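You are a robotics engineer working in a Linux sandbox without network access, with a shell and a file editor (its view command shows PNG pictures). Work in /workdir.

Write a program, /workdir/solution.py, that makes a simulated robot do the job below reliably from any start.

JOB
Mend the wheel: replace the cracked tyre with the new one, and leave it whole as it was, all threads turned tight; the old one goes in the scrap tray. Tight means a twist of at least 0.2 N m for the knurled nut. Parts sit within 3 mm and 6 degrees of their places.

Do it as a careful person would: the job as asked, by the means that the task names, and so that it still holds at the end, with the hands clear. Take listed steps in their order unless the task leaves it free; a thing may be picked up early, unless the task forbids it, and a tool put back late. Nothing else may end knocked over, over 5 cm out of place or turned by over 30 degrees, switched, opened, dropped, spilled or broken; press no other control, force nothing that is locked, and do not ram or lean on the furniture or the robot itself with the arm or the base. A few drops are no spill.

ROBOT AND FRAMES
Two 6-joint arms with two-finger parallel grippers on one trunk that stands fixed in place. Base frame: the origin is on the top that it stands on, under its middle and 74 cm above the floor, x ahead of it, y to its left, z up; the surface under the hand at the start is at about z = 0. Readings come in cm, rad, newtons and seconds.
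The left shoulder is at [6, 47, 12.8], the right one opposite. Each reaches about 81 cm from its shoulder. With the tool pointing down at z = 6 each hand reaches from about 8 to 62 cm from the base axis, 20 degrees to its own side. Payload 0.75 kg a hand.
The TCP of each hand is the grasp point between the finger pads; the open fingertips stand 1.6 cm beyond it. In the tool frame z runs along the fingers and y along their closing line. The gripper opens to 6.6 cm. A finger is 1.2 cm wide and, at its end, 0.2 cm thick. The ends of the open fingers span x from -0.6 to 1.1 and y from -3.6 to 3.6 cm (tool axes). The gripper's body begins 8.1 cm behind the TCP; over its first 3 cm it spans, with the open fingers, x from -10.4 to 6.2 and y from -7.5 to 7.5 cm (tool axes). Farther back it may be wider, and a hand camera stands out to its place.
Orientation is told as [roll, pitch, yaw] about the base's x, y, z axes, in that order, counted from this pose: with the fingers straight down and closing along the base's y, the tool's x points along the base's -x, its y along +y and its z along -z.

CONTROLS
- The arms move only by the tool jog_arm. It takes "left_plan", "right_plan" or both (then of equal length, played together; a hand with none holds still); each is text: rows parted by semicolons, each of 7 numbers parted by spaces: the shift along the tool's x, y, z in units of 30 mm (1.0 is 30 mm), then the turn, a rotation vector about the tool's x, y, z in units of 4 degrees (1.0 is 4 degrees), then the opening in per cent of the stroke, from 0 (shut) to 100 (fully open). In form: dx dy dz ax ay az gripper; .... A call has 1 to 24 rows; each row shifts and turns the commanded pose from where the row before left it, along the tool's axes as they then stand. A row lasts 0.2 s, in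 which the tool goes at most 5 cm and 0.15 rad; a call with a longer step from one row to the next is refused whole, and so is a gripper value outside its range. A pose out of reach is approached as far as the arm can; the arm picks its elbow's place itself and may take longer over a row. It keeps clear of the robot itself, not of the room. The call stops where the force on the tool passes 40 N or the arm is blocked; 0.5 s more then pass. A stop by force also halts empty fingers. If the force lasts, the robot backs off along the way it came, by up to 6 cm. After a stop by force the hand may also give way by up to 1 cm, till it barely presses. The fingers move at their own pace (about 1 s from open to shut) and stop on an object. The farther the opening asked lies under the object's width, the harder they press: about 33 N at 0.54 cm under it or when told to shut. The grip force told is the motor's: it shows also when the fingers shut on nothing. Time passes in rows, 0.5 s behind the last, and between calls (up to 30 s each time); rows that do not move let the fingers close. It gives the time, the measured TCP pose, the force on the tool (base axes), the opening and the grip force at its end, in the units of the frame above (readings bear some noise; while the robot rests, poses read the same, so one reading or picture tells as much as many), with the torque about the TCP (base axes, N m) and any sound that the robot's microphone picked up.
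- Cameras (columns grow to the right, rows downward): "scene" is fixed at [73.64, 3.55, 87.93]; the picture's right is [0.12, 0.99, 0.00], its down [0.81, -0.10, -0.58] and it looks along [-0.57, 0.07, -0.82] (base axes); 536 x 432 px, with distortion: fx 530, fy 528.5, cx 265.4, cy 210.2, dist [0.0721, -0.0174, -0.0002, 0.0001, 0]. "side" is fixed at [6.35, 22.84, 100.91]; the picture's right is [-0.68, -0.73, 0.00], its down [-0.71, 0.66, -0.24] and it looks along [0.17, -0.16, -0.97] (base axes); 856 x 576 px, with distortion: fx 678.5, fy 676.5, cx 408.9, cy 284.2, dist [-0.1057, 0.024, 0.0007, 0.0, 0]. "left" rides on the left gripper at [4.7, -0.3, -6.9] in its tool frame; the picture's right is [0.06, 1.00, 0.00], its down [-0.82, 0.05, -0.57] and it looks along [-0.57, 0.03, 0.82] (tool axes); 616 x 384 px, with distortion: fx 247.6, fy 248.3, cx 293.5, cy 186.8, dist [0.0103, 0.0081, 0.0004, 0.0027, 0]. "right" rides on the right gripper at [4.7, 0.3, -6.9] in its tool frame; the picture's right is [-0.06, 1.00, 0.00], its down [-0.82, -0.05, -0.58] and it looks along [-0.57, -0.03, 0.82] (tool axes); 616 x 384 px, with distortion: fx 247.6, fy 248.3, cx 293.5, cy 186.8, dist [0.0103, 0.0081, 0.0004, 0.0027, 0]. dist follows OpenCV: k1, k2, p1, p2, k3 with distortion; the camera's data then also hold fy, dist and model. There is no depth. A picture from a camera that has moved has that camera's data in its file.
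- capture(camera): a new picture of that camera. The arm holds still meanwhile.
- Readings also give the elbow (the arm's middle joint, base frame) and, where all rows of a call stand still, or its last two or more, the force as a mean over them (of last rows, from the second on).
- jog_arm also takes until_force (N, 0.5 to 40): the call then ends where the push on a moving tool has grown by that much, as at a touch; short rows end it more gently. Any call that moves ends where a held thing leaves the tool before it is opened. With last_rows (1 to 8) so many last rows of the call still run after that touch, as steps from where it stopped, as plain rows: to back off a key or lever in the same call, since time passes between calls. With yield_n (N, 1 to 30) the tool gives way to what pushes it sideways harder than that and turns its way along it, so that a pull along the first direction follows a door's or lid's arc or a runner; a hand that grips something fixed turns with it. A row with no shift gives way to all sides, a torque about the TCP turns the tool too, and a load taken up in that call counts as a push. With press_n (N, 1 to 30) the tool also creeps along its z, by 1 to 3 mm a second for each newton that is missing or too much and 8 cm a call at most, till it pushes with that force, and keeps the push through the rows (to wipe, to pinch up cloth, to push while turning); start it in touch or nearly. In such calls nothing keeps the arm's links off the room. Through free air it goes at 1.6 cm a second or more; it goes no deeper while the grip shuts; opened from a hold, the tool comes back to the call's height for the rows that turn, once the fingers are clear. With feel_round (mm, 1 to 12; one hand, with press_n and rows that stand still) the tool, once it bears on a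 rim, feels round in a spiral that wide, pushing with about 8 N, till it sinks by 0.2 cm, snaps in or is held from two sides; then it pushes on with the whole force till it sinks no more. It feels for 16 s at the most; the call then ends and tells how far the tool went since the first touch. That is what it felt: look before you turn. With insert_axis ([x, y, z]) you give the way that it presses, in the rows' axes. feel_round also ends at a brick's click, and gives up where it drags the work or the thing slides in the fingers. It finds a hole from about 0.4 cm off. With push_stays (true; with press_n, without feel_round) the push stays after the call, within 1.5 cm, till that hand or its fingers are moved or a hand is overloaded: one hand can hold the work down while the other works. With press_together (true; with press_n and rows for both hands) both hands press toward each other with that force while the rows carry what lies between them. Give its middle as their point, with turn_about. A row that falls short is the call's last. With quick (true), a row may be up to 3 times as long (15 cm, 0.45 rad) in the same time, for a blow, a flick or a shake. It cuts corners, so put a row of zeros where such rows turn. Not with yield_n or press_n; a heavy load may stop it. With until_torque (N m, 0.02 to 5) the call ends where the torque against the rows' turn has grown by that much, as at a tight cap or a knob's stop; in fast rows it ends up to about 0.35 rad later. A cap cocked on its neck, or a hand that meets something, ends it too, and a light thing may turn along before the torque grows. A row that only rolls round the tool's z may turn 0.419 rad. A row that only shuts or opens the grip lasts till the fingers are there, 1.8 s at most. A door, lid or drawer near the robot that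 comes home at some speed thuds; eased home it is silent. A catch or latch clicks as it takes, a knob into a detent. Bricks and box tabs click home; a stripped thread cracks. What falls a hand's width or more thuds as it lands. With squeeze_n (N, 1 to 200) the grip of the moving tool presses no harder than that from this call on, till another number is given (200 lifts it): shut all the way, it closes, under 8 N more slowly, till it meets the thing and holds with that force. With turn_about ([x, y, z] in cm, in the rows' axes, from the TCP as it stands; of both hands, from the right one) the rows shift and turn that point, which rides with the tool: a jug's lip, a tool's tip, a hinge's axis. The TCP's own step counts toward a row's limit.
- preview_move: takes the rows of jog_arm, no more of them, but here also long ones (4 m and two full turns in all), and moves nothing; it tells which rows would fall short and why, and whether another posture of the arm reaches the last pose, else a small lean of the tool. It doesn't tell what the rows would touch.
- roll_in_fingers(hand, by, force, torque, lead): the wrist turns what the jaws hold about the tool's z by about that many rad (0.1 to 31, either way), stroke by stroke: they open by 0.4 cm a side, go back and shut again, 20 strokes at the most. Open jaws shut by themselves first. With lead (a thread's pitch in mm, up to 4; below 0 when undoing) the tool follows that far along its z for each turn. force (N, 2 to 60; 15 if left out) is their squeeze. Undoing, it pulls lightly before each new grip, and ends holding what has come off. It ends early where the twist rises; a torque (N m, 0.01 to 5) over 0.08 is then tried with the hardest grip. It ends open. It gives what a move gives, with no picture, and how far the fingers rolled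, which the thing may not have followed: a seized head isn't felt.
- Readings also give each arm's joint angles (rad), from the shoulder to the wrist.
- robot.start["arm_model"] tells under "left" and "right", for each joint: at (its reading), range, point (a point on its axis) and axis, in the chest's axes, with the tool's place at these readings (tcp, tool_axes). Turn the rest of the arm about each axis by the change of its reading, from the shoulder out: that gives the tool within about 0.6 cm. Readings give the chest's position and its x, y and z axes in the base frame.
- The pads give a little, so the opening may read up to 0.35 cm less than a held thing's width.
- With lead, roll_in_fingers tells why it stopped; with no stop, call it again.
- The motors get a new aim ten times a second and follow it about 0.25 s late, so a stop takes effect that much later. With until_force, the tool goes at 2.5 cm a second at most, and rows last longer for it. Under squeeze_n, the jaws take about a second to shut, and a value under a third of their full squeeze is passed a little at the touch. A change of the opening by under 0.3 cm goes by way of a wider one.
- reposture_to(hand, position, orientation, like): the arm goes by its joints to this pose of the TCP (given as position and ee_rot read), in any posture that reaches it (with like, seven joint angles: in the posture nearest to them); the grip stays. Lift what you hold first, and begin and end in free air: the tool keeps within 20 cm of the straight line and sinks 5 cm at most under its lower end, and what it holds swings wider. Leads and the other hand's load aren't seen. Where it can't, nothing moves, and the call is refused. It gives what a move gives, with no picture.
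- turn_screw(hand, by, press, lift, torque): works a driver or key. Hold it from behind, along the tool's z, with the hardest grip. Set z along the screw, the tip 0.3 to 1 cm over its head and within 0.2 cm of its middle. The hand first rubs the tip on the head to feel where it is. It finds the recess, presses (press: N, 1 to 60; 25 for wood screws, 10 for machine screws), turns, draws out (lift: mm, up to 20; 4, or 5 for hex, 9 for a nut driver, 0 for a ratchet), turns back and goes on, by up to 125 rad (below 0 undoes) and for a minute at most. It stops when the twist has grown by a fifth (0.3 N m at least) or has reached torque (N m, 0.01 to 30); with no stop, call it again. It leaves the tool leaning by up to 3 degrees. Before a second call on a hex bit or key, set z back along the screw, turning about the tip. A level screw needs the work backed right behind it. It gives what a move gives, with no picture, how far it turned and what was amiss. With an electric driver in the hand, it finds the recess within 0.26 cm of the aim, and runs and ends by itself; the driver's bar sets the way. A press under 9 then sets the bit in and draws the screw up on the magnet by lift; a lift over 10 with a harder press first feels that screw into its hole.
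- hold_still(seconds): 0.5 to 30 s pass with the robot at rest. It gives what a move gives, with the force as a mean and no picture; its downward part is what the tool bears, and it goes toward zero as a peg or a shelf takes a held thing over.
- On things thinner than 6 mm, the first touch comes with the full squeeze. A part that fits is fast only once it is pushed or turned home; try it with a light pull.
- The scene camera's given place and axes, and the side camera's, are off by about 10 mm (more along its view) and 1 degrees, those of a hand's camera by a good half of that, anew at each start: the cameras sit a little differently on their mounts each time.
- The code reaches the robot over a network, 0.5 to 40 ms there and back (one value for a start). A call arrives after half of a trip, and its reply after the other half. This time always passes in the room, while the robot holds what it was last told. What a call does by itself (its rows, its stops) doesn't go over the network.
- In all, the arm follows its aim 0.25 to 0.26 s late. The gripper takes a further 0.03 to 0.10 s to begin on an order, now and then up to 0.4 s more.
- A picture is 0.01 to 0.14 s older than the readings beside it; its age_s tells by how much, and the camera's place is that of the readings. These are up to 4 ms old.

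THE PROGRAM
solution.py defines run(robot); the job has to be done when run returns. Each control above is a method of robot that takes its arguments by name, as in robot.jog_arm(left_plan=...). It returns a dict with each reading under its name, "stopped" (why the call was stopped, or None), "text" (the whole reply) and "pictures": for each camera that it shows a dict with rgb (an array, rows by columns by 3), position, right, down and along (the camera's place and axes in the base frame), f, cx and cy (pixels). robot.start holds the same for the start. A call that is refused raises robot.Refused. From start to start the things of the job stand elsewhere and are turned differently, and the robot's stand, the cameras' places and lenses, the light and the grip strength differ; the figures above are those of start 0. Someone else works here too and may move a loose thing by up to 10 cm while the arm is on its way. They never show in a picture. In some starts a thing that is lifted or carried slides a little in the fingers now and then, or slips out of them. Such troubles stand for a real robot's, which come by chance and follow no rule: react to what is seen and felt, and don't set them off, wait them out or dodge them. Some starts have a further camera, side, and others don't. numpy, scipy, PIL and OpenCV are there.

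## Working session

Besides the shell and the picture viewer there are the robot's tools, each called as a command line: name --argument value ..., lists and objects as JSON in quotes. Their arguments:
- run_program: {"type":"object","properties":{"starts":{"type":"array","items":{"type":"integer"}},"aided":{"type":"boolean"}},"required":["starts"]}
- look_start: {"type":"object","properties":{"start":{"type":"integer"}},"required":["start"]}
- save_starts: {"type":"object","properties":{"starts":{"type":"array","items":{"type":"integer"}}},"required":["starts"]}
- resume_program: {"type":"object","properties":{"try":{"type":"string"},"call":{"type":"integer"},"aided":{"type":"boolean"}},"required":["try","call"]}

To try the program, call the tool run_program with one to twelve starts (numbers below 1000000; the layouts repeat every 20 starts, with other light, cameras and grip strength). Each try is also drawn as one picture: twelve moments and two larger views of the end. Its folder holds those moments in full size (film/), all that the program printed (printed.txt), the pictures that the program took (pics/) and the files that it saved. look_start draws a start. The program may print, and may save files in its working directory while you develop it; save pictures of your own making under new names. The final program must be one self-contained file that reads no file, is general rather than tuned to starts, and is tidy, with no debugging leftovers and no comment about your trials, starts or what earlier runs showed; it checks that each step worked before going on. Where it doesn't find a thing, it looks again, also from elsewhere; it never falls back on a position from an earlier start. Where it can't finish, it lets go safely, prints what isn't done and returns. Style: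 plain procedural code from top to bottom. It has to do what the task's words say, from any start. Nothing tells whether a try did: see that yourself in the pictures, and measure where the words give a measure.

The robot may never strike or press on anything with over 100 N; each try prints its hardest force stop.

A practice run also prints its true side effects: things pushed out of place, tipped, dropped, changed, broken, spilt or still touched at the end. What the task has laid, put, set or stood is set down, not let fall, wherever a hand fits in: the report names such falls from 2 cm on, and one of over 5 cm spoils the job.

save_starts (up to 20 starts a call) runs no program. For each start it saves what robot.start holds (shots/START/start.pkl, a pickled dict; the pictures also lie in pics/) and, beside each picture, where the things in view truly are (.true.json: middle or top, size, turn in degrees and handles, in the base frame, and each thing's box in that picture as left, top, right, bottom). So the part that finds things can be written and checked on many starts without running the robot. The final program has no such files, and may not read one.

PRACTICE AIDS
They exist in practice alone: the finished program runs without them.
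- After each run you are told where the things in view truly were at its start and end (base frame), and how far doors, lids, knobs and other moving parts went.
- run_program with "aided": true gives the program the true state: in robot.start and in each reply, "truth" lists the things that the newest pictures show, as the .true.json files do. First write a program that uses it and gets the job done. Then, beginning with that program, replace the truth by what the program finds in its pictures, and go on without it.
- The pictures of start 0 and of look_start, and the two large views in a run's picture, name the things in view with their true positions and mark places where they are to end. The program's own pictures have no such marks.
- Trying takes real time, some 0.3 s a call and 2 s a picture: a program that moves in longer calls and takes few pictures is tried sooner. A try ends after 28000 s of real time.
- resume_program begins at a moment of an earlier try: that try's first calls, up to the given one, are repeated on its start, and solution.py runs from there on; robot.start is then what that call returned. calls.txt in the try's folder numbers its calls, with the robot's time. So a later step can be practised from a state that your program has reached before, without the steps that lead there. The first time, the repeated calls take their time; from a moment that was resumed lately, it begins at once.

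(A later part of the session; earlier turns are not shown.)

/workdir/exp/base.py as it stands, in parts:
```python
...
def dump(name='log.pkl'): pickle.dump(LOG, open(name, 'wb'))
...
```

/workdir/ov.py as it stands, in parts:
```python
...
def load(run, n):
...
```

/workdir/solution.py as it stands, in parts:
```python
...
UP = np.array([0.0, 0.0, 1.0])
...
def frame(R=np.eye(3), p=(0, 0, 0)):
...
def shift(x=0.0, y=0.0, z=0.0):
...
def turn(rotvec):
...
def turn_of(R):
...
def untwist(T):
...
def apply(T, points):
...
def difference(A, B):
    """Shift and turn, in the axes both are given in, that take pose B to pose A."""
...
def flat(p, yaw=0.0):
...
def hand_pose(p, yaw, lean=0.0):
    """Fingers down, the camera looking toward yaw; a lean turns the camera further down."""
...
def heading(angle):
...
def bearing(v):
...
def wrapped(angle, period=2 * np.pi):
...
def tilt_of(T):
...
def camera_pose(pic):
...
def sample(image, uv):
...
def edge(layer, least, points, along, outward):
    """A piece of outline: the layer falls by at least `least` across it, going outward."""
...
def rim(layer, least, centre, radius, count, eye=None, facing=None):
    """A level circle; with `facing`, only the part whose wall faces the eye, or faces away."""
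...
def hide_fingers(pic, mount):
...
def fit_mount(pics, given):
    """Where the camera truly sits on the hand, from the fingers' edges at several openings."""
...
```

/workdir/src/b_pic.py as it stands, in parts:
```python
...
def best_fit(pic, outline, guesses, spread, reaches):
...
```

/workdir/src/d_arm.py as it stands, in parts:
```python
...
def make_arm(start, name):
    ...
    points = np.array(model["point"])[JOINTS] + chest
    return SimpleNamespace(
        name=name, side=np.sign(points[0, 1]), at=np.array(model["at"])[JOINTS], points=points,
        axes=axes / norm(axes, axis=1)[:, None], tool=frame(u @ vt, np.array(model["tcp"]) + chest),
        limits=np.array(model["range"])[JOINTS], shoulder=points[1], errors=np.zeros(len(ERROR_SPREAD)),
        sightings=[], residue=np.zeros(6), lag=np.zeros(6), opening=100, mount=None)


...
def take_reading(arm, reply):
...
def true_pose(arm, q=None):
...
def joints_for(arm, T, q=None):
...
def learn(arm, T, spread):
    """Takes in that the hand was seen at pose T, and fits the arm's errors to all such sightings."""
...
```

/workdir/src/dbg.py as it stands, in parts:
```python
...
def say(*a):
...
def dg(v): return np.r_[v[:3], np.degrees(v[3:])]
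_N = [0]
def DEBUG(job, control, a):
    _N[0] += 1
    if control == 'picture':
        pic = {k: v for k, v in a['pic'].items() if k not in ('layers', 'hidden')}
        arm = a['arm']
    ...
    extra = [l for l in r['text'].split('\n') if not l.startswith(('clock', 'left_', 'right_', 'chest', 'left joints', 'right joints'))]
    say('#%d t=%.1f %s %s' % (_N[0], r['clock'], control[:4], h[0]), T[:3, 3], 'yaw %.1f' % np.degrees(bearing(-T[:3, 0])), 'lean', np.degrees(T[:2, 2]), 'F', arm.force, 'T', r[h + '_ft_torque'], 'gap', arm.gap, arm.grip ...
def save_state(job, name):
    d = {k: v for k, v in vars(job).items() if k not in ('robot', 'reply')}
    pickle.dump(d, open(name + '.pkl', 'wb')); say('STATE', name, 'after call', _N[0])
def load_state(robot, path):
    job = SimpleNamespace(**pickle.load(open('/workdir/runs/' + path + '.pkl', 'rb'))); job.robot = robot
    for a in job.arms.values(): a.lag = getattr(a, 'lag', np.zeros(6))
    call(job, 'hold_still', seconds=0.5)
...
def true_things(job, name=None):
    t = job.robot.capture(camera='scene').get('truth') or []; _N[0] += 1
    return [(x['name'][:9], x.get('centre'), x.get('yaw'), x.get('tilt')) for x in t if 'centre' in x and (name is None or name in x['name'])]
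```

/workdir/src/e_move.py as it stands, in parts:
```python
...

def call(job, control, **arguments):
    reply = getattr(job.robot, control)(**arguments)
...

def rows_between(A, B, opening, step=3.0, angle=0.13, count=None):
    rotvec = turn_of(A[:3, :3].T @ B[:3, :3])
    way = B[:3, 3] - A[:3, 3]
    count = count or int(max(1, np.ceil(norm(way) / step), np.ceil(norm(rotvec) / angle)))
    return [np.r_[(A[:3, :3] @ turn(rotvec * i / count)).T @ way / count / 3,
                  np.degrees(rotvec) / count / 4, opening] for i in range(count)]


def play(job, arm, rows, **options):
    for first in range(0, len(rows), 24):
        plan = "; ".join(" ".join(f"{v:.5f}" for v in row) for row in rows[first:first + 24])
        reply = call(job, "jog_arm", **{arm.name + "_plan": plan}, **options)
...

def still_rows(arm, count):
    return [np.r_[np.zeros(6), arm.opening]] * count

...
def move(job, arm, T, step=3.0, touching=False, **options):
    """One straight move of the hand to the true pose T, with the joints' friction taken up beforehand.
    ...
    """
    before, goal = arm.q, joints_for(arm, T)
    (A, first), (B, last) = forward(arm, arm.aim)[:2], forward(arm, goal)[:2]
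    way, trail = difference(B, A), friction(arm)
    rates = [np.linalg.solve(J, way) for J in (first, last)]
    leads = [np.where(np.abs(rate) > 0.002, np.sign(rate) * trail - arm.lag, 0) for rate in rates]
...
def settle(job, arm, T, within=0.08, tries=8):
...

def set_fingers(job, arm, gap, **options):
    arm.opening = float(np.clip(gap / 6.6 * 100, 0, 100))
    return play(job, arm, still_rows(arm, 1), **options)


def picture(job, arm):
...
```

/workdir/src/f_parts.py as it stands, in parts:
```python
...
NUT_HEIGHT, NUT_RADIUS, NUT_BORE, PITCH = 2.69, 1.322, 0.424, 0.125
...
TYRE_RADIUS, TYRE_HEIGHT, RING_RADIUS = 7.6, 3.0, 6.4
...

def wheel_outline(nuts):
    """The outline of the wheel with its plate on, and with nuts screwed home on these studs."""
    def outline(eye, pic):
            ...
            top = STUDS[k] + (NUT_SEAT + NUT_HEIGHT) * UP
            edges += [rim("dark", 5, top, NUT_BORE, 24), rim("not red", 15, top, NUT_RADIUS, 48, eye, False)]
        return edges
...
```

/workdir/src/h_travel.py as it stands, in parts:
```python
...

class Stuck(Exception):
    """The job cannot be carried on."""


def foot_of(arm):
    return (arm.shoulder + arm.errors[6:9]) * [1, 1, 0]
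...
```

View /workdir/v/m.png

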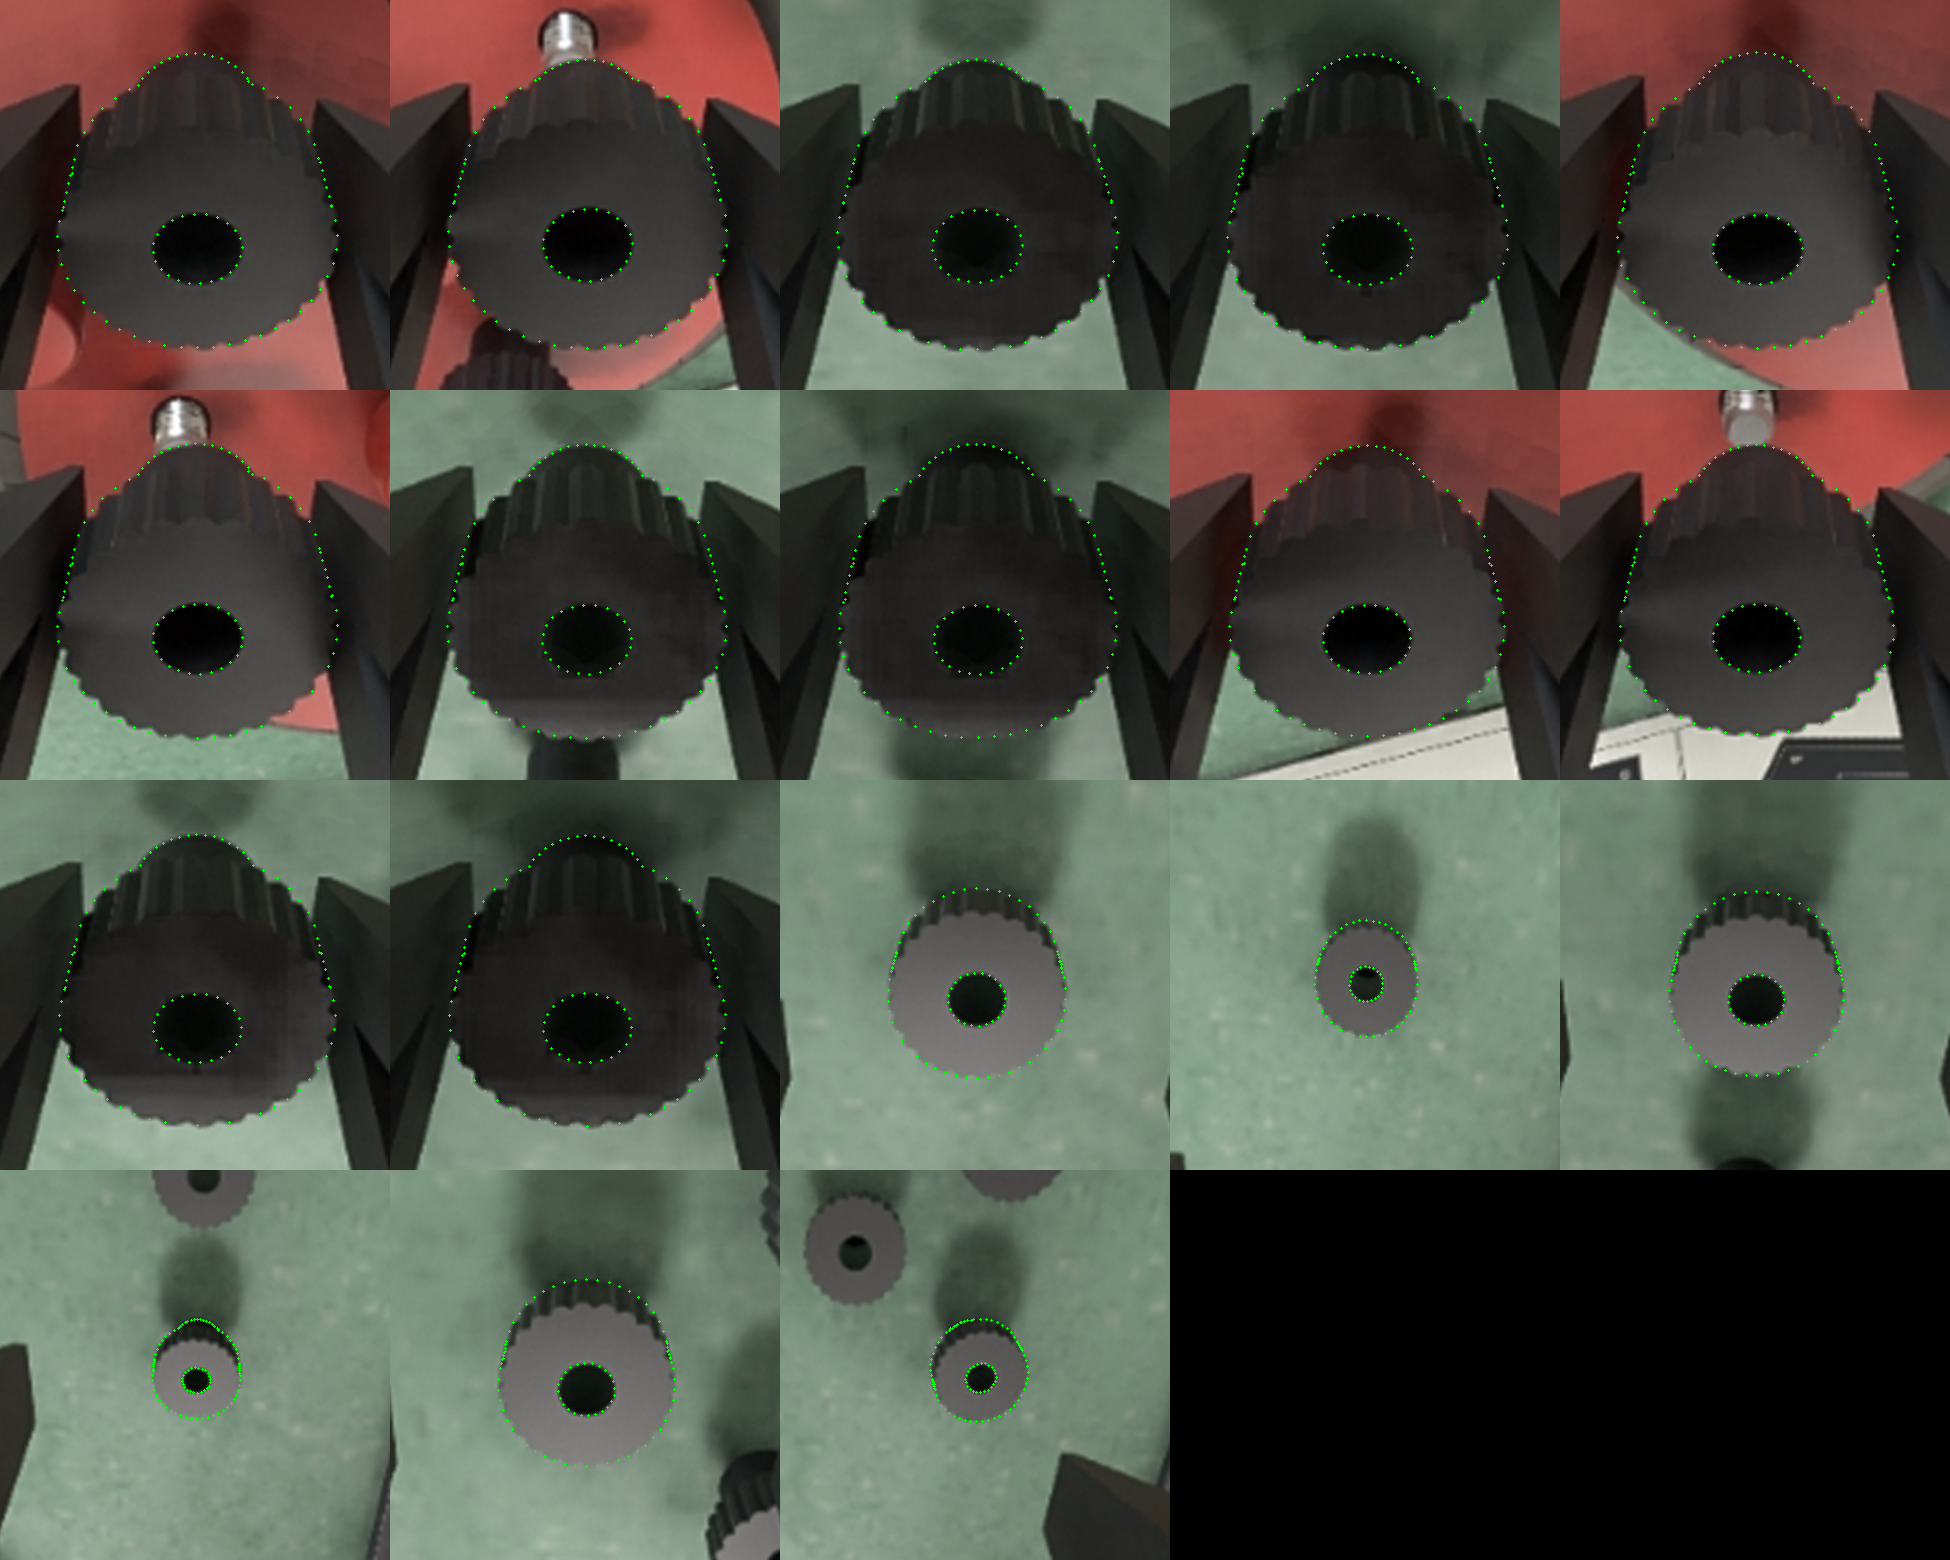

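```bash
cd /workdir && python3 - <<'E'
s=open('src/f_parts.py').read()
s=s.replace('''def wheel_outline(nuts):''','''def old_tyre_outline(eye, pic):
    return [rim("light", 15, TYRE_HEIGHT * UP, RING_RADIUS, 160)]


def tray_outline(eye, pic):
    edges = []
    for angle in np.arange(4) * np.pi / 2:
        out, along = heading(angle), heading(angle + np.pi / 2)
        z = TRAY_HEIGHT if eye @ out < TRAY_HALF else 0
        points = TRAY_HALF * out + z * UP + np.outer(np.linspace(-8, 8, 40), along)
        edges.append(edge("red", 10, points, along, out))
    return edges


def wheel_outline(nuts):''')
s=s.replace('''rim("not red", 15, top, NUT_RADIUS, 48, eye, False)]''','''rim("dull", 5, top, NUT_RADIUS, 48, eye, False)]''')
open('src/f_parts.py','w').write(s)

s=open('src/g_find.py').read()
s+='''

# What is needed to handle each kind of part. `grip` is the place of the TCP: ahead, aside and above its foot.
NUT = SimpleNamespace(radius=NUT_RADIUS, height=NUT_HEIGHT, grip=np.array([0, 0, 2.6]), width=2.62, opening=4.4,
                      outline=nut_outline, find=find_nuts)
PLATE = SimpleNamespace(radius=PLATE_RADIUS, height=2.1, grip=np.array([0, 0, 2.3]), width=1.92, opening=4.0,
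                        outline=plate_outline, find=find_plates)
NEW_TYRE = SimpleNamespace(radius=TYRE_RADIUS, height=TYRE_HEIGHT, grip=np.array([0.37, 6.6, 2.0]), width=1.88,
                           opening=3.8, outline=new_tyre_outline, find=find_new_tyres)
OLD_TYRE = SimpleNamespace(**{**vars(NEW_TYRE), "outline": old_tyre_outline})
'''
open('src/g_find.py','w').write(s)

s=open('src/d_arm.py').read()
s=s.replace('''    return SimpleNamespace(
        name=name,''','''    arm = SimpleNamespace(
        name=name,''')
s=s.replace('''lag=np.zeros(6), opening=100, mount=None)
''','''lag=np.zeros(6), opening=6.6, mount=None)
    take_reading(arm, start)
    arm.aim = arm.q
    return arm
''')
open('src/d_arm.py','w').write(s)

s=open('src/e_move.py').read()
s=s.replace('''def call(job''','''class Stuck(Exception):
    """The job cannot be carried on."""


def call(job''')
s=s.replace('''def rows_between(A, B, opening, step=3.0, angle=0.13, count=None):
    rotvec = turn_of(A[:3, :3].T @ B[:3, :3])
    way = B[:3, 3] - A[:3, 3]
    count = count or int(max(1, np.ceil(norm(way) / step), np.ceil(norm(rotvec) / angle)))
    return [np.r_[(A[:3, :3] @ turn(rotvec * i / count)).T @ way / count / 3,
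                  np.degrees(rotvec) / count / 4, opening] for i in range(count)]
''','''def row(way, rotvec, opening):
    return np.r_[np.asarray(way) / 3, np.degrees(rotvec) / 4, np.clip(opening / 6.6 * 100, 0, 100)]


def rows_between(A, B, opening, step=3.0):
    rotvec = turn_of(A[:3, :3].T @ B[:3, :3])
    way = B[:3, 3] - A[:3, 3]
    count = int(max(1, np.ceil(norm(way) / step), np.ceil(norm(rotvec) / 0.135)))
    return [row((A[:3, :3] @ turn(rotvec * i / count)).T @ way / count, rotvec / count, opening)
            for i in range(count)]
''')
s=s.replace('''" ".join(f"{v:.5f}" for v in row) for row in rows[first:first + 24])''','''" ".join(f"{v:.5f}" for v in values) for values in rows[first:first + 24])''')
s=s.replace('''def still_rows(arm, count):
    return [np.r_[np.zeros(6), arm.opening]] * count''','''def still_rows(arm, count=1):
    return [row(np.zeros(3), np.zeros(3), arm.opening)] * count''')
s=s.replace('''    before, goal = arm.q, joints_for(arm, T)
''','''    before, goal = arm.q, joints_for(arm, T)
    if goal is None:
        raise Stuck(f"the {arm.name} hand cannot reach {T[:3, 3].round()}")
''')
s=s.replace('''def set_fingers(job, arm, gap, **options):
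    arm.opening = float(np.clip(gap / 6.6 * 100, 0, 100))
    return play(job, arm, still_rows(arm, 1), **options)
''','''def set_fingers(job, arm, opening, **options):
    arm.opening = opening
    return play(job, arm, still_rows(arm), **options)


def wrist_roll(arm):
    """How far the wrist is turned anticlockwise from its middle."""
    return np.sign(arm.axes[5, 2]) * arm.q[5]


def wind(job, arm, roll, rate=0.41, **options):
    """Sets the fingers, then turns the wrist alone to this roll. Tells how far it turned."""
    before = wrist_roll(arm)
    count = int(np.ceil(abs(roll - before) / rate))
    rows = [row(np.zeros(3), (before - roll) / max(count, 1) * UP, arm.opening)] * count
    play(job, arm, still_rows(arm) + rows, **options)
    arm.aim = np.r_[arm.aim[:5], arm.q[5]]
    return wrist_roll(arm) - before
''')
open('src/e_move.py','w').write(s)
s=open('src/h_travel.py').read()
s=s.replace('''class Stuck(Exception):
    """The job cannot be carried on."""


''','')
open('src/h_travel.py','w').write(s)
E
cat > src/i_room.py <<'E'


# ---------------------------------------------------------------- room on the table

MAP_CENTRE, MAP_HALF = np.array([20.0, 0.0, 0.0]), 70
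CELLS = grid(MAP_CENTRE, MAP_HALF, 1.0)
# Corners of the gripper's body, and of one open finger counted from its pad, in the tool's axes.
BODY = np.array([[x, y, -8.1] for x, half in ((-10.4, 4), (-3, 7.5), (3, 7.5), (6.2, 4)) for y in (-half, 0, half)])
FINGER = np.array([[x, 0.2 + 0.44 * h, 1.6 - h] for h in (0, 1.5, 3, 5, 7) for x in (-0.2 - 0.3 * h, 0.9 + 0.2 * h)])


def place_of(T):
    return T[:3, 3] * [1, 1, 0]


def map_table(job, pics):
    """For each cell, how far it is to anything but bare table, and to anything that may be tall."""
    table = np.any([colour_at(pic, "table", CELLS)[0] > 0.5 for pic in pics], 0)
    table = cv2.medianBlur(table.astype("u1"), 3)
    low = table.copy()
    for pose, radius in ((job.wheel, 17), (job.tray, 17), (job.new_tyre.pose, 12)):
        low |= norm(CELLS - place_of(pose), axis=-1) < radius
    low &= norm(CELLS, axis=-1) > MAST_RADIUS
    job.free, job.headroom = (cv2.distanceTransform(mask, cv2.DIST_L2, 5) - 0.5 for mask in (table, low))


def on_map(distances, points):
    cells = np.atleast_2d(points)[..., 1::-1] - MAP_CENTRE[1::-1] + MAP_HALF
    return sample(distances, cells).reshape(np.shape(points)[:-1])


def on_table(part):
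    return part.held is None and part.pose[2, 3] < 2


def posts(job, but):
    """What stands about, but for this part, as upright cylinders: x, y, radius and height."""
    rim_of_tray = np.vstack([e.points for e in tray_outline(np.zeros(3), None)])[::3]
    things = [(place_of(job.wheel), TYRE_RADIUS, NUT_SEAT), (place_of(job.wheel), 5.4, NUT_SEAT + NUT_HEIGHT),
              (np.zeros(3), MAST_RADIUS, 10), (np.zeros(3), 2.5, 100)]
    things += [(foot_of(arm), 8, 20) for arm in job.arms.values()]
    things += [(p, 0.7, TRAY_HEIGHT) for p in apply(job.tray, rim_of_tray)]
    things += [(place_of(part.pose), part.kind.radius, part.kind.height)
               for part in job.parts if part is not but and on_table(part)]
    return np.array([[p[0], p[1], radius, height] for p, radius, height in things])


def room_for_hand(job, part, T):
    """The least distance between the open hand, at this pose, and what stands round the part."""
    finger = FINGER + [0, part.kind.opening / 2, 0]
    points, things = apply(T, np.vstack([BODY, finger, finger * [1, -1, 1]])), posts(job, part)
    gaps = norm(points[:, None, :2] - things[:, :2], axis=-1) - things[:, 2]
    return np.min(np.maximum(gaps, points[:, 2:] - things[:, 3]))


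def grip_pose(part, centre, yaw, side=1):
    return hand_pose(centre + turn(yaw * UP) @ (part.kind.grip * [1, side, 1]), yaw)


def ease(job, arm, part, T):
    """How easily the hand works at this pose on the table; below zero it does not fit or reach."""
    reach = min(reach_to_spare(arm, T), reach_to_spare(arm, at_height(T, TRAVEL_HEIGHT)))
    room, roll = room_for_hand(job, part, T), abs(roll_of(arm, T))
    if reach < -2 or room < 0 or roll > 2.8:
        return min(reach + 2, room, 2.8 - roll)
    headroom = on_map(job.headroom, apply(T, BODY)).min()
    return 5 + min(reach, 5) + 3 * min(room, 2) + min(headroom, 3) - roll


def spot_scores(job, arm, part):
    """How good each cell is for laying a part down: on bare table, and with room and reach all round it."""
    wheel, radius = place_of(job.wheel), part.kind.radius
    out, off = norm(CELLS - foot_of(arm), axis=-1), norm(CELLS - wheel, axis=-1)
    gap = np.minimum(job.free, np.abs(apply(inv(job.tray), CELLS)).max(-1) - TRAY_HALF)
    for other in job.parts:
        for p in other.spots + [place_of(other.pose)] * on_table(other):
            gap = np.minimum(gap, norm(CELLS - p, axis=-1) - other.kind.radius)
    way = np.min([on_map(job.headroom, CELLS + (wheel - CELLS) * share) for share in np.linspace(0, 0.7, 12)], 0)
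    spare = np.min([out - SHORTEST_REACH, 56 - out, job.headroom - 7, off - 10, 3 * (way - max(radius, 4))], 0)
    score = np.minimum(spare, 11) + 0.8 * np.minimum(gap - radius, 6) - 0.04 * off
    return np.where((gap - radius > 2) & (spare > 1), score, -np.inf)


def choose_spot(job, part, arms):
    """Gives the part the arm that is to lay it down, and a new place for it. False if there is none."""
    options = []
    for arm in arms:
        spare = reach_to_spare(arm, hand_pose(place_of(part.home) + TRAVEL_HEIGHT * UP, 0))
        scores = spot_scores(job, arm, part) + min(spare, 5)
        if spare > 0 and np.isfinite(scores.max()):
            options.append((scores.max(), arm, CELLS[np.unravel_index(np.argmax(scores), scores.shape)]))
    if options:
        _, part.arm, spot = max(options, key=lambda option: option[0])
        part.spots.append(spot)
    return bool(options)
E
cat > src/j_look.py <<'E'


# ---------------------------------------------------------------- looking with the hands

def sight_wheel(job, arm, first=False):
    """Corrects the arm's model by where the plate and its nuts appear. Gives the picture, or None."""
    pic = picture(job, arm)
    outline = wheel_outline([k for k, nut in enumerate(job.nuts) if nut.fitted])
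    if first:
        guesses = [flat(p, bearing(job.wheel[:3, 0]) + angle) @ shift(z=z)
                   for _, p in find_plates(pic, PLATE_SEAT, place_of(job.wheel), 10)[:1]
                   for angle in (0, 0.08, -0.08) for z in (0, 0.7, -0.7)]
        fit = best_fit(pic, outline, guesses or [job.wheel], [1.5, 1.5, 1.5, 0.08, 0.08, 0.08], (12, 8, 5, 3, 2, 2))
    else:
        fit = best_fit(pic, outline, [job.wheel], [0.4, 0.4, 0.4, 0.02, 0.02, 0.02], (10, 6, 3, 2, 2))
    T = job.wheel @ inv(fit.pose) @ true_pose(arm)
    say('   wheel', fit.hits, '%.2f' % fit.share, dg(difference(T, true_pose(arm))))  #D
    if fit.share < 0.55 or fit.hits < 40:
        return None
    learn(arm, T, [0.05, 0.05, 0.05, 0.003, 0.003, 0.003])
    pic["pose"] = true_pose(arm) @ arm.mount
    return pic


def see_near(job, pic, part, guess, loose=0.3):
    """Takes the part's pose from the picture if it stands about at the guess."""
    turning = 0.1 if part.kind is PLATE else 0.001
    fit = best_fit(pic, part.kind.outline, [guess], [loose, loose, 0.3, 0.025, 0.025, turning], (10, 6, 3, 2, 2))
    say('   see', part.name, fit.hits, '%.2f' % fit.share, dg(untwist(fit.pose)))  #D
    if fit.share > 0.55 and fit.hits > 30:
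        part.pose = fit.pose
        return True
    return False


def see_on_table(job, pic, part, within):
    """Looks for the part, standing on the table, within this distance of where it last was."""
    last = place_of(part.pose)
    twins = [place_of(other.pose) for other in job.parts
             if other is not part and other.kind is part.kind and on_table(other)]
    found = part.kind.find(pic, 0, last, within)
    for score, p in sorted(found, key=lambda item: norm(item[1] - last) - 20 * item[0]):
        yaw = bearing(part.pose[:3, 0])
        if part.kind is PLATE:
            yaw += wrapped(stud_bearing(pic, p, PLATE_THICKNESS) - yaw, 2 * np.pi / 3)
        if all(norm(p - twin) > 1.5 for twin in twins) and see_near(job, pic, part, flat(p, yaw)):
            return True
    return False


def see_held(job, part):
    """Measures how the part lies in the fingers. False if it is not there."""
    arm = part.arm
    if abs(arm.gap - part.kind.width) > 0.5:
        say('   gap', arm.gap, true_things(job))  #D
        return False
    pic = picture(job, arm)
    pic["pose"] = arm.mount
    turning = 0.1 if part.kind is PLATE else 0.001
    slides = [shift(z=0.6) @ frame(turn([0, angle, 0])) @ shift(z=z - 0.6)
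              for z in (0, 0.4, 0.8, -0.4) for angle in (0, 0.15, -0.15, 0.35, -0.35)]
    for guesses in ([part.held], [slide @ part.held for slide in slides]):
        fit = best_fit(pic, part.kind.outline, guesses, [0.4, 0.4, 0.4, 0.12, 0.12, turning], (10, 6, 3, 2, 2))
        say('   held', part.name, fit.hits, '%.2f' % fit.share, dg(difference(fit.pose, part.held)), 'tilt %.1f' % np.degrees(tilt_of(fit.pose)))  #D
        if fit.share > 0.6:
            break
    if fit.share > 0.45 and fit.hits > 20:
        part.held = fit.pose
    return True


def see_tray(job, arm):
    pic = picture(job, arm)
    grey = cv2.erode(colours(pic)["grey"].astype("u1"), np.ones((5, 5)))
    pic["hidden"] |= cv2.dilate(grey, np.ones((11, 11)))
    places = [place_of(job.tray)] + [p for _, p in find_trays(pic, place_of(job.tray), 14)[:1]]
    guesses = [flat(p, bearing(job.tray[:3, 0]) + angle) for p in places for angle in (0, 0.3, -0.3)]
    fit = best_fit(pic, tray_outline, guesses, [2, 2, 0.2, 0.01, 0.01, 0.3], (30, 20, 10, 5, 3, 2))
    say('   tray', fit.hits, '%.2f' % fit.share, dg(untwist(fit.pose)), np.sqrt(np.diag(inv(fit.info[:2, :2] + 1e-6 * np.eye(2)))))  #D
    if fit.share < 0.5 or np.linalg.eigvalsh(fit.info[:2, :2])[0] < 100:
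        return False
    job.tray = flat(place_of(fit.pose), bearing(fit.pose[:3, 0]))
    return True


def viewpoints(job, arm, place):
    """Poses of the hand from which its camera looks at a place on the table and all round it."""
    poses = []
    for back in (3, 10):
        for roll in (0, 1.3, -1.3, 2.5, -2.5):
            yaw = outward(arm, place) + roll
            T = hand_pose(place - back * heading(yaw) + 20 * UP, yaw)
            if reach_to_spare(arm, T) > 0 and abs(roll_of(arm, T)) < 2.8 and norm(place_of(T)) > MAST_CLEARANCE \
                    and on_map(job.headroom, T[:3, 3]) > 3:
                poses.append(T)
    return poses


def search(job, part):
    """Finds a part that is not where it was thought to be."""
    say('   SEARCH', part.name, true_things(job))  #D
    arm = part.arm
    arm.opening = 6.6
    for T in viewpoints(job, arm, place_of(part.pose)):
        travel(job, arm, T)
        if see_on_table(job, picture(job, arm), part, 25):
            return
    raise Stuck(f"the {part.name} is nowhere to be seen")
E
cat > src/k_handle.py <<'E'


# ---------------------------------------------------------------- taking and setting down

def use(job, arm):
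    """Sends the other arm out of the way."""
    if job.working not in (None, arm):
        rest(job, job.working)
    job.working = arm
    return arm


def close_on(job, part):
    """Shuts the fingers on the part. False, with the fingers open again, if it is not between them."""
    arm = part.arm
    held = inv(true_pose(arm)) @ part.pose
    set_fingers(job, arm, 0, squeeze_n=200)
    part.held = held
    if not see_held(job, part):
        let_go(job, part)
    return part.held is not None


def let_go(job, part, opening=None):
    arm = part.arm
    part.pose, part.held = true_pose(arm) @ part.held, None
    set_fingers(job, arm, opening or part.kind.opening)
    arm.aim = arm.q


def height_of(part):
    return (true_pose(part.arm) @ part.held)[2, 3]


def bear_down(job, part, goal, beyond, force):
    """Lowers the held part toward `beyond` under the goal until it rests. Tells how far over the goal that is."""
    T = shift(z=-beyond) @ goal @ inv(part.held)
    for _ in range(4):
        before = height_of(part)
        stopped = move(job, part.arm, T, 0.25, True, until_force=force)["stopped"]
        if not stopped or height_of(part) < goal[2, 3] + 0.15 or height_of(part) > before - 0.1:
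            break
    return height_of(part) - goal[2, 3]


def choose_grip(job, part, sides):
    """The yaw, and the side of a tyre, at which the part is best taken from the table."""
    def worth(grip):
        off_hole = abs(wrapped(grip[0] - bearing(part.pose[:3, 0]) - part.grip_yaw)) if part.kind is PLATE else 0
        return ease(job, part.arm, part, grip_pose(part, place_of(part.pose), *grip)) - 2 * off_hole
    yaws = bearing(part.pose[:3, 0]) + part.grip_yaw + np.radians(np.arange(0, 360, 10))
    grip = max(((yaw, side) for yaw in yaws for side in sides), key=worth)
    say('   grip', np.degrees(wrapped(grip[0])), grip[1], ease(job, part.arm, part, grip_pose(part, place_of(part.pose), *grip)))  #D
    if ease(job, part.arm, part, grip_pose(part, place_of(part.pose), *grip)) < 0:
        raise Stuck(f"there is no room to take the {part.name}")
    return grip


def try_to_take(job, part, sides):
    """One go at taking the part from the table, looking at it again at each stage."""
    arm, planned = part.arm, place_of(part.pose)
    grip = choose_grip(job, part, sides)

    def hand(above):
        return grip_pose(part, part.pose[:3, 3] + above * UP, *grip)

    arm.opening = part.kind.opening
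    travel(job, arm, at_height(hand(0), TRAVEL_HEIGHT))
    if not see_on_table(job, picture(job, arm), part, 12):
        return search(job, part)
    if norm(place_of(part.pose) - planned) > 3:
        return False
    move(job, arm, hand(4))
    if not see_on_table(job, picture(job, arm), part, 3):
        return search(job, part)
    settle(job, arm, hand(3.5), 0.3, 3)
    move(job, arm, hand(0), 0.5, until_force=10)
    if not see_near(job, picture(job, arm), part, part.pose):
        return search(job, part)
    if norm(hand(0)[:3, 3] - true_pose(arm)[:3, 3]) > 0.9:
        return False
    settle(job, arm, hand(0), 0.1, 4)
    return close_on(job, part)


def take_from_table(job, part, sides=(1,)):
    use(job, part.arm)
    for _ in range(6):
        if try_to_take(job, part, sides):
            return
    raise Stuck(f"the {part.name} could not be taken from the table")


def carry(job, part, goal):
    """Brings the held part to this pose. False if it has left the fingers."""
    for _ in range(3):
        arrived = travel(job, part.arm, goal @ inv(part.held))
        if not see_held(job, part):
            let_go(job, part)
            return False
        if arrived:
            return True
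    raise Stuck(f"something is in the way of the {part.name}")


def upright(part, p, yaw):
    """The pose of the held part when it stands at p with the hand turned to this yaw."""
    lean = turn_of(Rotation.align_vectors([UP], [hand_pose(p, yaw)[:3, :3] @ part.held[:3, 2]])[0].as_matrix())
    return frame(turn(lean) @ hand_pose(p, yaw)[:3, :3] @ part.held[:3, :3], p)


def easiest(job, part, p):
    """The pose at p in which the held part is most easily set down."""
    poses = [upright(part, p, yaw) for yaw in np.radians(np.arange(0, 360, 15))]
    return max(poses, key=lambda pose: ease(job, part.arm, part, pose @ inv(part.held)))


def park(job, part):
    """Sets the held part down on its spot on the table."""
    arm = part.arm
    for _ in range(3):
        goal = easiest(job, part, part.spots[-1])
        if not carry(job, part, shift(z=4) @ goal):
            raise Stuck(f"the {part.name} was dropped")
        goal = upright(part, part.spots[-1], yaw_of(true_pose(arm)))
        move(job, arm, shift(z=1) @ goal @ inv(part.held))
        if bear_down(job, part, goal, 0.8, 5) < 0.8:
            let_go(job, part)
            rise(job, arm, 7)
            if not see_on_table(job, picture(job, arm), part, 5):
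                search(job, part)
            return
        if not choose_spot(job, part, [arm]):
            break
    raise Stuck(f"there is no place for the {part.name}")
E
cat > src/l_steps.py <<'E'


# ---------------------------------------------------------------- the steps of the job

STROKE = 2.75


def make_part(name, kind, home):
    return SimpleNamespace(name=name, kind=kind, home=home, pose=home, fitted=True, held=None, arm=None,
                           spots=[], grip_yaw=0.0)


def best_find(pics, find):
    """The place, and the picture, of the best thing that find(picture) gives in any of the pictures."""
    found = [(score, p, pic) for pic in pics for score, p in find(pic)[:1]]
    return max(found, key=lambda item: item[0])[1:] if found else (None, None)


def scene_picture(job):
    pic = job.robot.capture(camera="scene")["pictures"]["scene"]
    DEBUG(job, "picture", dict(arm=None, pic=pic))  #D
    return dict(pic, pose=camera_pose(pic))


def get_to_know(job, arm):
    """Measures the camera's place on the hand, then the hand's place by the wheel. Gives the pictures."""
    use(job, arm)
    at_rest, pics = arm.q, []
    for opening in (2.6, 4.5, 6.6):
        set_fingers(job, arm, opening)
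        pics.append(picture(job, arm))
    arm.mount, share = fit_mount(pics, inv(arm.read) @ camera_pose(pics[-1]))
    say('mount', dg(untwist(arm.mount)), share)  #D
    wheel, views = place_of(job.wheel), []
    for back, z, roll in ((7, 18, 0), (4, 16, 0), (7, 19, 0.5), (6, 18, -0.5), (9, 21, 0)):
        yaw = outward(arm, wheel) + roll
        travel(job, arm, hand_pose(wheel - back * heading(yaw) + z * UP, yaw))
        views += filter(None, [sight_wheel(job, arm, first=not views)])
        if len(views) == 2:
            hide_fingers(pics[-1], arm.mount)
            return views + [dict(pics[-1], pose=true_pose(arm, at_rest) @ arm.mount)]
    raise Stuck(f"the {arm.name} hand does not see the wheel")


def survey(job):
    for arm in job.arms.values():
        rest(job, arm)
    first = job.robot.start["pictures"]["scene"]
    pics = [dict(first, pose=camera_pose(first)), scene_picture(job)]
    wheel, pic = best_find(pics, lambda pic: find_plates(pic, PLATE_SEAT, [25, 0], 25))
    if wheel is None:
        raise Stuck("the wheel is not to be seen")
    guess = flat(wheel, stud_bearing(pic, wheel, NUT_SEAT + 2))
    pose = best_fit(pic, wheel_outline([0, 1, 2]), [guess], [0.5, 0.5, 0.01, 0.001, 0.001, 0.1], (4, 3, 2, 2)).pose
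    job.wheel = flat(place_of(pose), bearing(pose[:3, 0]))
    job.nuts = [make_part("nut", NUT, job.wheel @ shift(*stud + NUT_SEAT * UP)) for stud in STUDS]
    job.plate = make_part("plate", PLATE, job.wheel @ shift(z=PLATE_SEAT))
    job.old_tyre = make_part("cracked tyre", OLD_TYRE, job.wheel @ shift(z=TYRE_SEAT))
    job.new_tyre = make_part("new tyre", NEW_TYRE, job.old_tyre.home)
    job.parts = job.nuts + [job.plate, job.old_tyre, job.new_tyre]
    views = [pic for arm in job.arms.values() for pic in get_to_know(job, arm)]
    tyre = best_find(pics, lambda pic: find_new_tyres(pic, 0, wheel, 45))[0]
    tray = best_find(pics, lambda pic: find_trays(pic, wheel, 45))[0]
    if tyre is None or tray is None:
        raise Stuck("the new tyre or the tray is not to be seen")
    job.new_tyre.pose, job.new_tyre.fitted, job.tray = flat(tyre), False, flat(tray, bearing(job.wheel[:3, 0]))
    job.new_tyre.arm, job.old_tyre.arm = (min(job.arms.values(), key=lambda arm: norm(p - foot_of(arm)))
                                          for p in (tyre, tray))
    map_table(job, pics + views)
    for part in [job.plate] + job.nuts:
        if not choose_spot(job, part, job.arms.values()):
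            raise Stuck(f"there is no place for the {part.name}")
        say('spot', part.name, part.arm.name, part.spots)  #D


def over_stud(arm, nut, z):
    """The hand's pose, at the wrist's present roll, that holds the nut with its foot at this height."""
    return grip_pose(nut, place_of(nut.home) + z * UP, yaw_of(true_pose(arm)))


def unscrew(job, nut, turns):
    """Turns the nut anticlockwise, stroke by stroke, and keeps hold of it at the end."""
    arm, left = nut.arm, turns * 2 * np.pi
    for stroke in range(int(turns * 1.5) + 2):
        arm.opening = NUT.opening
        wind(job, arm, -STROKE)
        settle(job, arm, over_stud(arm, nut, nut.pose[2, 3]), 0.15, 5)
        arm.opening = 0
        turned = wind(job, arm, np.clip(left - STROKE, 0, STROKE), squeeze_n=25 if stroke == 0 else 12)
        if abs(arm.gap - NUT.width) > 0.4:
            raise Stuck("a nut is not between the fingers")
        nut.pose = at_height(nut.pose, min(nut.pose[2, 3] + turned / 2 / np.pi * PITCH, THREAD_TOP))
        left -= turned
        if left < 0.2:
            return
    raise Stuck("a nut does not turn")


def take_nut_off(job, nut):
    arm = use(job, nut.arm)
    arm.opening = NUT.opening
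    travel(job, arm, grip_pose(nut, nut.home[:3, 3] + 3 * UP, outward(arm, nut.home[:3, 3])))
    sight_wheel(job, arm)
    nut.fitted = False
    for turns in (6.3, 2, 2, 3):
        unscrew(job, nut, turns)
        if close_on(job, nut):
            move(job, arm, shift(z=1.8) @ true_pose(arm), 0.4, until_force=12)
            if see_held(job, nut) and height_of(nut) > STUD_TOP:
                return park(job, nut)
            let_go(job, nut)
            nut.pose = at_height(nut.home, THREAD_TOP)
    raise Stuck("a nut does not come off")


def take_nuts_off(job):
    for nut in sorted(job.nuts, key=lambda nut: nut.arm is job.plate.arm):
        take_nut_off(job, nut)
        checkpoint(job, 'off%d' % sum(not n.fitted for n in job.nuts))  #D


def take_plate_off(job):
    plate, arm = job.plate, use(job, job.plate.arm)
    centre, turned = plate.home[:3, 3], bearing(job.wheel[:3, 0])
    plate.grip_yaw = min(np.radians([60, 180, 300]), key=lambda a: abs(wrapped(a + turned - outward(arm, centre))))
    hand = grip_pose(plate, centre, turned + plate.grip_yaw)
    arm.opening = PLATE.opening
    for _ in range(3):
        travel(job, arm, shift(z=3) @ hand)
        sight_wheel(job, arm)
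        move(job, arm, hand, 0.5, until_force=10)
        settle(job, arm, hand, 0.08, 5)
        if close_on(job, plate):
            move(job, arm, shift(z=3) @ true_pose(arm), 0.3, until_force=20)
            if see_held(job, plate) and height_of(plate) > STUD_TOP:
                plate.fitted = False
                return park(job, plate)
            bear_down(job, plate, plate.home, 0.3, 6)
            let_go(job, plate)
            plate.pose = plate.home
    raise Stuck("the plate does not come off")


def hub_grips(job, tyre):
    """Yaws and sides, best first, at which the tyre's arm holds it on the hub with a finger between two spokes."""
    def worth(grip):
        T = grip_pose(tyre, tyre.home[:3, 3], *grip)
        mast = norm(apply(T, BODY)[:, :2], axis=1).min() - MAST_RADIUS
        return min(reach_to_spare(tyre.arm, at_height(T, TRAVEL_HEIGHT)), 4) + min(mast, 4) - abs(roll_of(tyre.arm, T))
    gaps = bearing(job.wheel[:3, 0]) + np.radians([60, 180, 300])
    return sorted(((gap - side * np.pi / 2, side) for gap in gaps for side in (1, -1)), key=worth, reverse=True)


def find_tray(job, arm):
    arm.opening = 6.6
    for T in viewpoints(job, arm, place_of(job.tray)):
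        travel(job, arm, T)
        if see_tray(job, arm):
            return
    raise Stuck("the tray is not to be seen")


def pull_tyre_off(job, tyre):
    arm = tyre.arm
    arm.opening = OLD_TYRE.opening
    for ahead in (0, 0.1, -0.1, 0.2):
        hand = grip_pose(tyre, tyre.home[:3, 3], *hub_grips(job, tyre)[0]) @ shift(x=-ahead)
        travel(job, arm, shift(z=4) @ hand)
        settle(job, arm, shift(z=3.5) @ hand, 0.2, 3)
        move(job, arm, hand, 0.5, until_force=10)
        settle(job, arm, hand, 0.08, 6)
        if close_on(job, tyre):
            start = true_pose(arm)
            for z in (1.3, 2.6, 4.2):
                if move(job, arm, shift(z=z) @ start, 0.3, True, until_force=18)["stopped"]:
                    break
            if see_held(job, tyre) and height_of(tyre) > PLATE_SEAT - 0.2:
                return
            bear_down(job, tyre, tyre.home, 0.3, 12)
            let_go(job, tyre)
            tyre.pose = tyre.home
    raise Stuck("the cracked tyre does not come off")


def scrap_old_tyre(job):
    tyre, arm = job.old_tyre, use(job, job.old_tyre.arm)
    find_tray(job, arm)
    pull_tyre_off(job, tyre)
    tyre.fitted = False
    for _ in range(4):
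        place = place_of(job.tray)
        if not carry(job, tyre, shift(z=TRAY_HEIGHT + 1) @ easiest(job, tyre, place + TRAY_FLOOR * UP)):
            raise Stuck("the cracked tyre was dropped")
        if see_tray(job, arm) and norm(place_of(job.tray) - place) < 1:
            goal = upright(tyre, place_of(job.tray) + TRAY_FLOOR * UP, yaw_of(true_pose(arm)))
            settle(job, arm, shift(z=TRAY_HEIGHT + 0.5) @ goal @ inv(tyre.held), 0.3, 3)
            if bear_down(job, tyre, goal, 0.8, 6) < 0.8:
                let_go(job, tyre, 3.4)
                rise(job, arm, TRAVEL_HEIGHT)
                return
    raise Stuck("the cracked tyre does not go into the tray")


def fit_new_tyre(job):
    tyre, arm = job.new_tyre, job.new_tyre.arm
    yaw, side = hub_grips(job, tyre)[0]
    take_from_table(job, tyre, [side])
    if not carry(job, tyre, upright(tyre, place_of(job.wheel) + (STUD_TOP + 1) * UP, yaw)):
        raise Stuck("the new tyre was dropped")
    goal = upright(tyre, tyre.home[:3, 3], yaw)
    for _ in range(4):
        settle(job, arm, at_height(goal, PLATE_SEAT + 0.7) @ inv(tyre.held), 0.1, 5)
        if bear_down(job, tyre, goal, 0.3, 10) < 0.4:
            break
    let_go(job, tyre)
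    rise(job, arm, 14)
    see_near(job, picture(job, arm), tyre, tyre.home)
    tyre.fitted = True


def fit_plate(job):
    plate, arm = job.plate, job.plate.arm
    take_from_table(job, plate)
    goal = next(pose for pose in (plate.home @ flat([0, 0, 0], angle) for angle in np.radians([0, 120, 240]))
                if abs(roll_of(arm, pose @ inv(plate.held))) < 2.6)
    if not carry(job, plate, at_height(goal, STUD_TOP + 1.5)):
        raise Stuck("the plate was dropped")
    checkpoint(job, 'plate_over')  #D
    for _ in range(5):
        settle(job, arm, at_height(goal, STUD_TOP + 0.5) @ inv(plate.held), 0.06, 6)
        if bear_down(job, plate, goal, 0.3, 6) < 0.3:
            break
        say(true_things(job, 'clamp'))  #D
    let_go(job, plate)
    rise(job, arm, 14)
    see_near(job, picture(job, arm), plate, goal)
    plate.fitted = True


def fit_nut(job, nut):
    arm, stud = nut.arm, place_of(nut.home)
    take_from_table(job, nut)
    if not carry(job, nut, upright(nut, stud + (STUD_TOP + 2) * UP, outward(arm, stud))):
        raise Stuck("a nut was dropped")
    checkpoint(job, 'nut_over%d' % sum(n.fitted for n in job.nuts))  #D
    goal = upright(nut, stud + THREAD_TOP * UP, outward(arm, stud))
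    for _ in range(5):
        settle(job, arm, at_height(goal, STUD_TOP + 0.4) @ inv(nut.held), 0.05, 6)
        if bear_down(job, nut, goal, 0.3, 5) < 0.25:
            break
        say(true_things(job, 'nut'))  #D
    see_held(job, nut)
    z = THREAD_TOP
    for stroke in range(12):
        arm.opening = 0
        turned = -wind(job, arm, -STROKE, squeeze_n=12, until_torque=0.2)
        z = max(z - turned / 2 / np.pi * PITCH, NUT_SEAT)
        say('   turned', turned, true_things(job, 'nut'))  #D
        if job.reply["stopped"]:
            break
        arm.opening = NUT.opening
        wind(job, arm, STROKE)
        settle(job, arm, over_stud(arm, nut, z), 0.15, 5)
    call(job, "hold_still", seconds=0.5)
    let_go(job, nut)
    nut.fitted = True
    rise(job, arm, 15)


def fit_nuts(job):
    for nut in sorted(job.nuts, key=lambda nut: nut.arm is not job.plate.arm):
        if not nut.fitted:
            fit_nut(job, nut)


def finish(job):
    rest(job, job.working)


STEPS = [("find the parts", survey), ("take the nuts off", take_nuts_off), ("take the plate off", take_plate_off),
         ("scrap the cracked tyre", scrap_old_tyre), ("fit the new tyre", fit_new_tyre),
         ("fit the plate", fit_plate), ("fit and tighten the nuts", fit_nuts), ("clear the hands", finish)]


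def run(robot):
    arms = None if RESUME else {name: make_arm(robot.start, name) for name in ("left", "right")}
    job = load_state(robot, RESUME[0]) if RESUME else SimpleNamespace(robot=robot, arms=arms, working=None, parts=[])
    for done, (name, step) in enumerate(STEPS):
        if RESUME and done < RESUME[1]: continue  #D
        try:
            say('=====', name)  #D
            step(job)
            checkpoint(job, 'step%d' % (done + 1))  #D
        except (Stuck, robot.Refused) as trouble:
            say('STUCK', trouble, true_things(job))  #D
            print(f"Stopped: {trouble}. Not done: {', '.join(name for name, _ in STEPS[done:])}.")
            return
    print("The wheel is mended.")
E
cat >> src/dbg.py <<'E'
RESUME = None
def checkpoint(job, name): save_state(job, name)
E
python3 - <<'E'
s=open('/workdir/src/dbg.py').read()
s=s.replace('''    pickle.dump(d, open(name + '.pkl', 'wb')); say('STATE', name, 'after call', _N[0])''','''    class P(pickle.Pickler):
        def persistent_id(self, o):
            for k in KINDS:
                if o is globals()[k]: return k
    with open(name + '.pkl', 'wb') as f: P(f).dump(d)
    say('STATE', name, 'after call', _N[0])''')
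s=s.replace('''    job = SimpleNamespace(**pickle.load(open('/workdir/runs/' + path + '.pkl', 'rb'))); job.robot = robot
''','''    class U(pickle.Unpickler):
        def persistent_load(self, k): return globals()[k]
    job = SimpleNamespace(**U(open('/workdir/runs/' + path + '.pkl', 'rb')).load()); job.robot = robot
    _N[0] = job.calls
''')
s=s.replace("    d = {k: v for k, v in vars(job)","    job.calls = _N[0]\n    d = {k: v for k, v in vars(job)")
s=s.replace("_N = [0]\n","_N = [0]\nKINDS = ('NUT', 'PLATE', 'NEW_TYRE', 'OLD_TYRE')\n")
s=s.replace("    t = job.robot.capture","    if not job.robot.start.get('truth'): return ''\n    t = job.robot.capture")
s=s.replace("if k not in ('layers', 'hidden')}","if k not in ('layers', 'hidden', 'colours')}")
s=s.replace("'lean', np.degrees(T[:2, 2])","'lean', np.degrees(T[:2, 2]).round(1)")
s=s.replace("if not l.startswith('stops so far')","if not l.startswith(('stops so far', 'hardest press'))")
open('/workdir/src/dbg.py','w').write(s)
E
cat > build.sh <<'E'
#!/bin/bash
cat src/[a-y]_*.py src/dbg.py "$@" > solution.py; python3 -m py_compile solution.py; python3 -m pyflakes solution.py 2>/dev/null | grep -v "imported but unused"
E
./build.sh; cat src/dbg.py | head -50; df -h /workdir | tail -1
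```

```text
import pickle, os, sys, copy, time
np.set_printoptions(precision=2, suppress=True, linewidth=200)
_F = [None]
PICS = []
def say(*a):
    if _F[0] is None: _F[0] = open('dbg.txt', 'w')
    print(*a, file=_F[0], flush=True)
def dg(v): return np.r_[v[:3], np.degrees(v[3:])]
_N = [0]
KINDS = ('NUT', 'PLATE', 'NEW_TYRE', 'OLD_TYRE')
def DEBUG(job, control, a):
    _N[0] += 1
    if control == 'picture':
        pic = {k: v for k, v in a['pic'].items() if k not in ('layers', 'hidden', 'colours')}
        arm = a['arm']
        rec = dict(n=_N[0], pic=pic, tag=getattr(job, 'tag', ''))
        if arm is not None: rec.update(h=arm.name, q=arm.q, mount=arm.mount, true=true_pose(arm))
        os.makedirs('pk', exist_ok=True); pickle.dump(rec, open('pk/%04d.pkl' % _N[0], 'wb'))
        say('#%d picture' % _N[0], arm.name if arm else '')
        return
    r = job.reply
    h = a.get('hand') or ('left' if 'left_plan' in a else 'right' if 'right_plan' in a else getattr(job, 'lasth', 'left'))
    job.lasth = h
    arm = job.arms[h]; T = true_pose(arm)
    opts = {k: v for k, v in a.items() if not k.endswith('_plan') and k != 'hand'}
    extra = [l for l in r['text'].split('\n') if not l.startswith(('clock', 'left_', 'right_', 'chest', 'left joints', 'right joints'))]
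    say('#%d t=%.1f %s %s' % (_N[0], r['clock'], control[:4], h[0]), T[:3, 3], 'yaw %.1f' % np.degrees(bearing(-T[:3, 0])), 'lean', np.degrees(T[:2, 2]).round(1), 'F', arm.force, 'T', r[h + '_ft_torque'], 'gap', arm.gap, arm.grip_force, opts or '', ' | '.join(l for l in extra if not l.startswith(('stops so far', 'hardest press'))))
def save_state(job, name):
    job.calls = _N[0]
    d = {k: v for k, v in vars(job).items() if k not in ('robot', 'reply')}
    class P(pickle.Pickler):
        def persistent_id(self, o):
            for k in KINDS:
                if o is globals()[k]: return k
    with open(name + '.pkl', 'wb') as f: P(f).dump(d)
    say('STATE', name, 'after call', _N[0])
def load_state(robot, path):
    class U(pickle.Unpickler):
        def persistent_load(self, k): return globals()[k]
    job = SimpleNamespace(**U(open('/workdir/runs/' + path + '.pkl', 'rb')).load()); job.robot = robot
    _N[0] = job.calls
    for a in job.arms.values(): a.lag = getattr(a, 'lag', np.zeros(6))
    call(job, 'hold_still', seconds=0.5)
    for a in job.arms.values(): a.aim = getattr(a, 'aim', a.q)
    return job
def true_things(job, name=None):
    if not job.robot.start.get('truth'): return ''
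    t = job.robot.capture(camera='scene').get('truth') or []; _N[0] += 1
/dev/vda        252G  2.1G   80G   3% /
```

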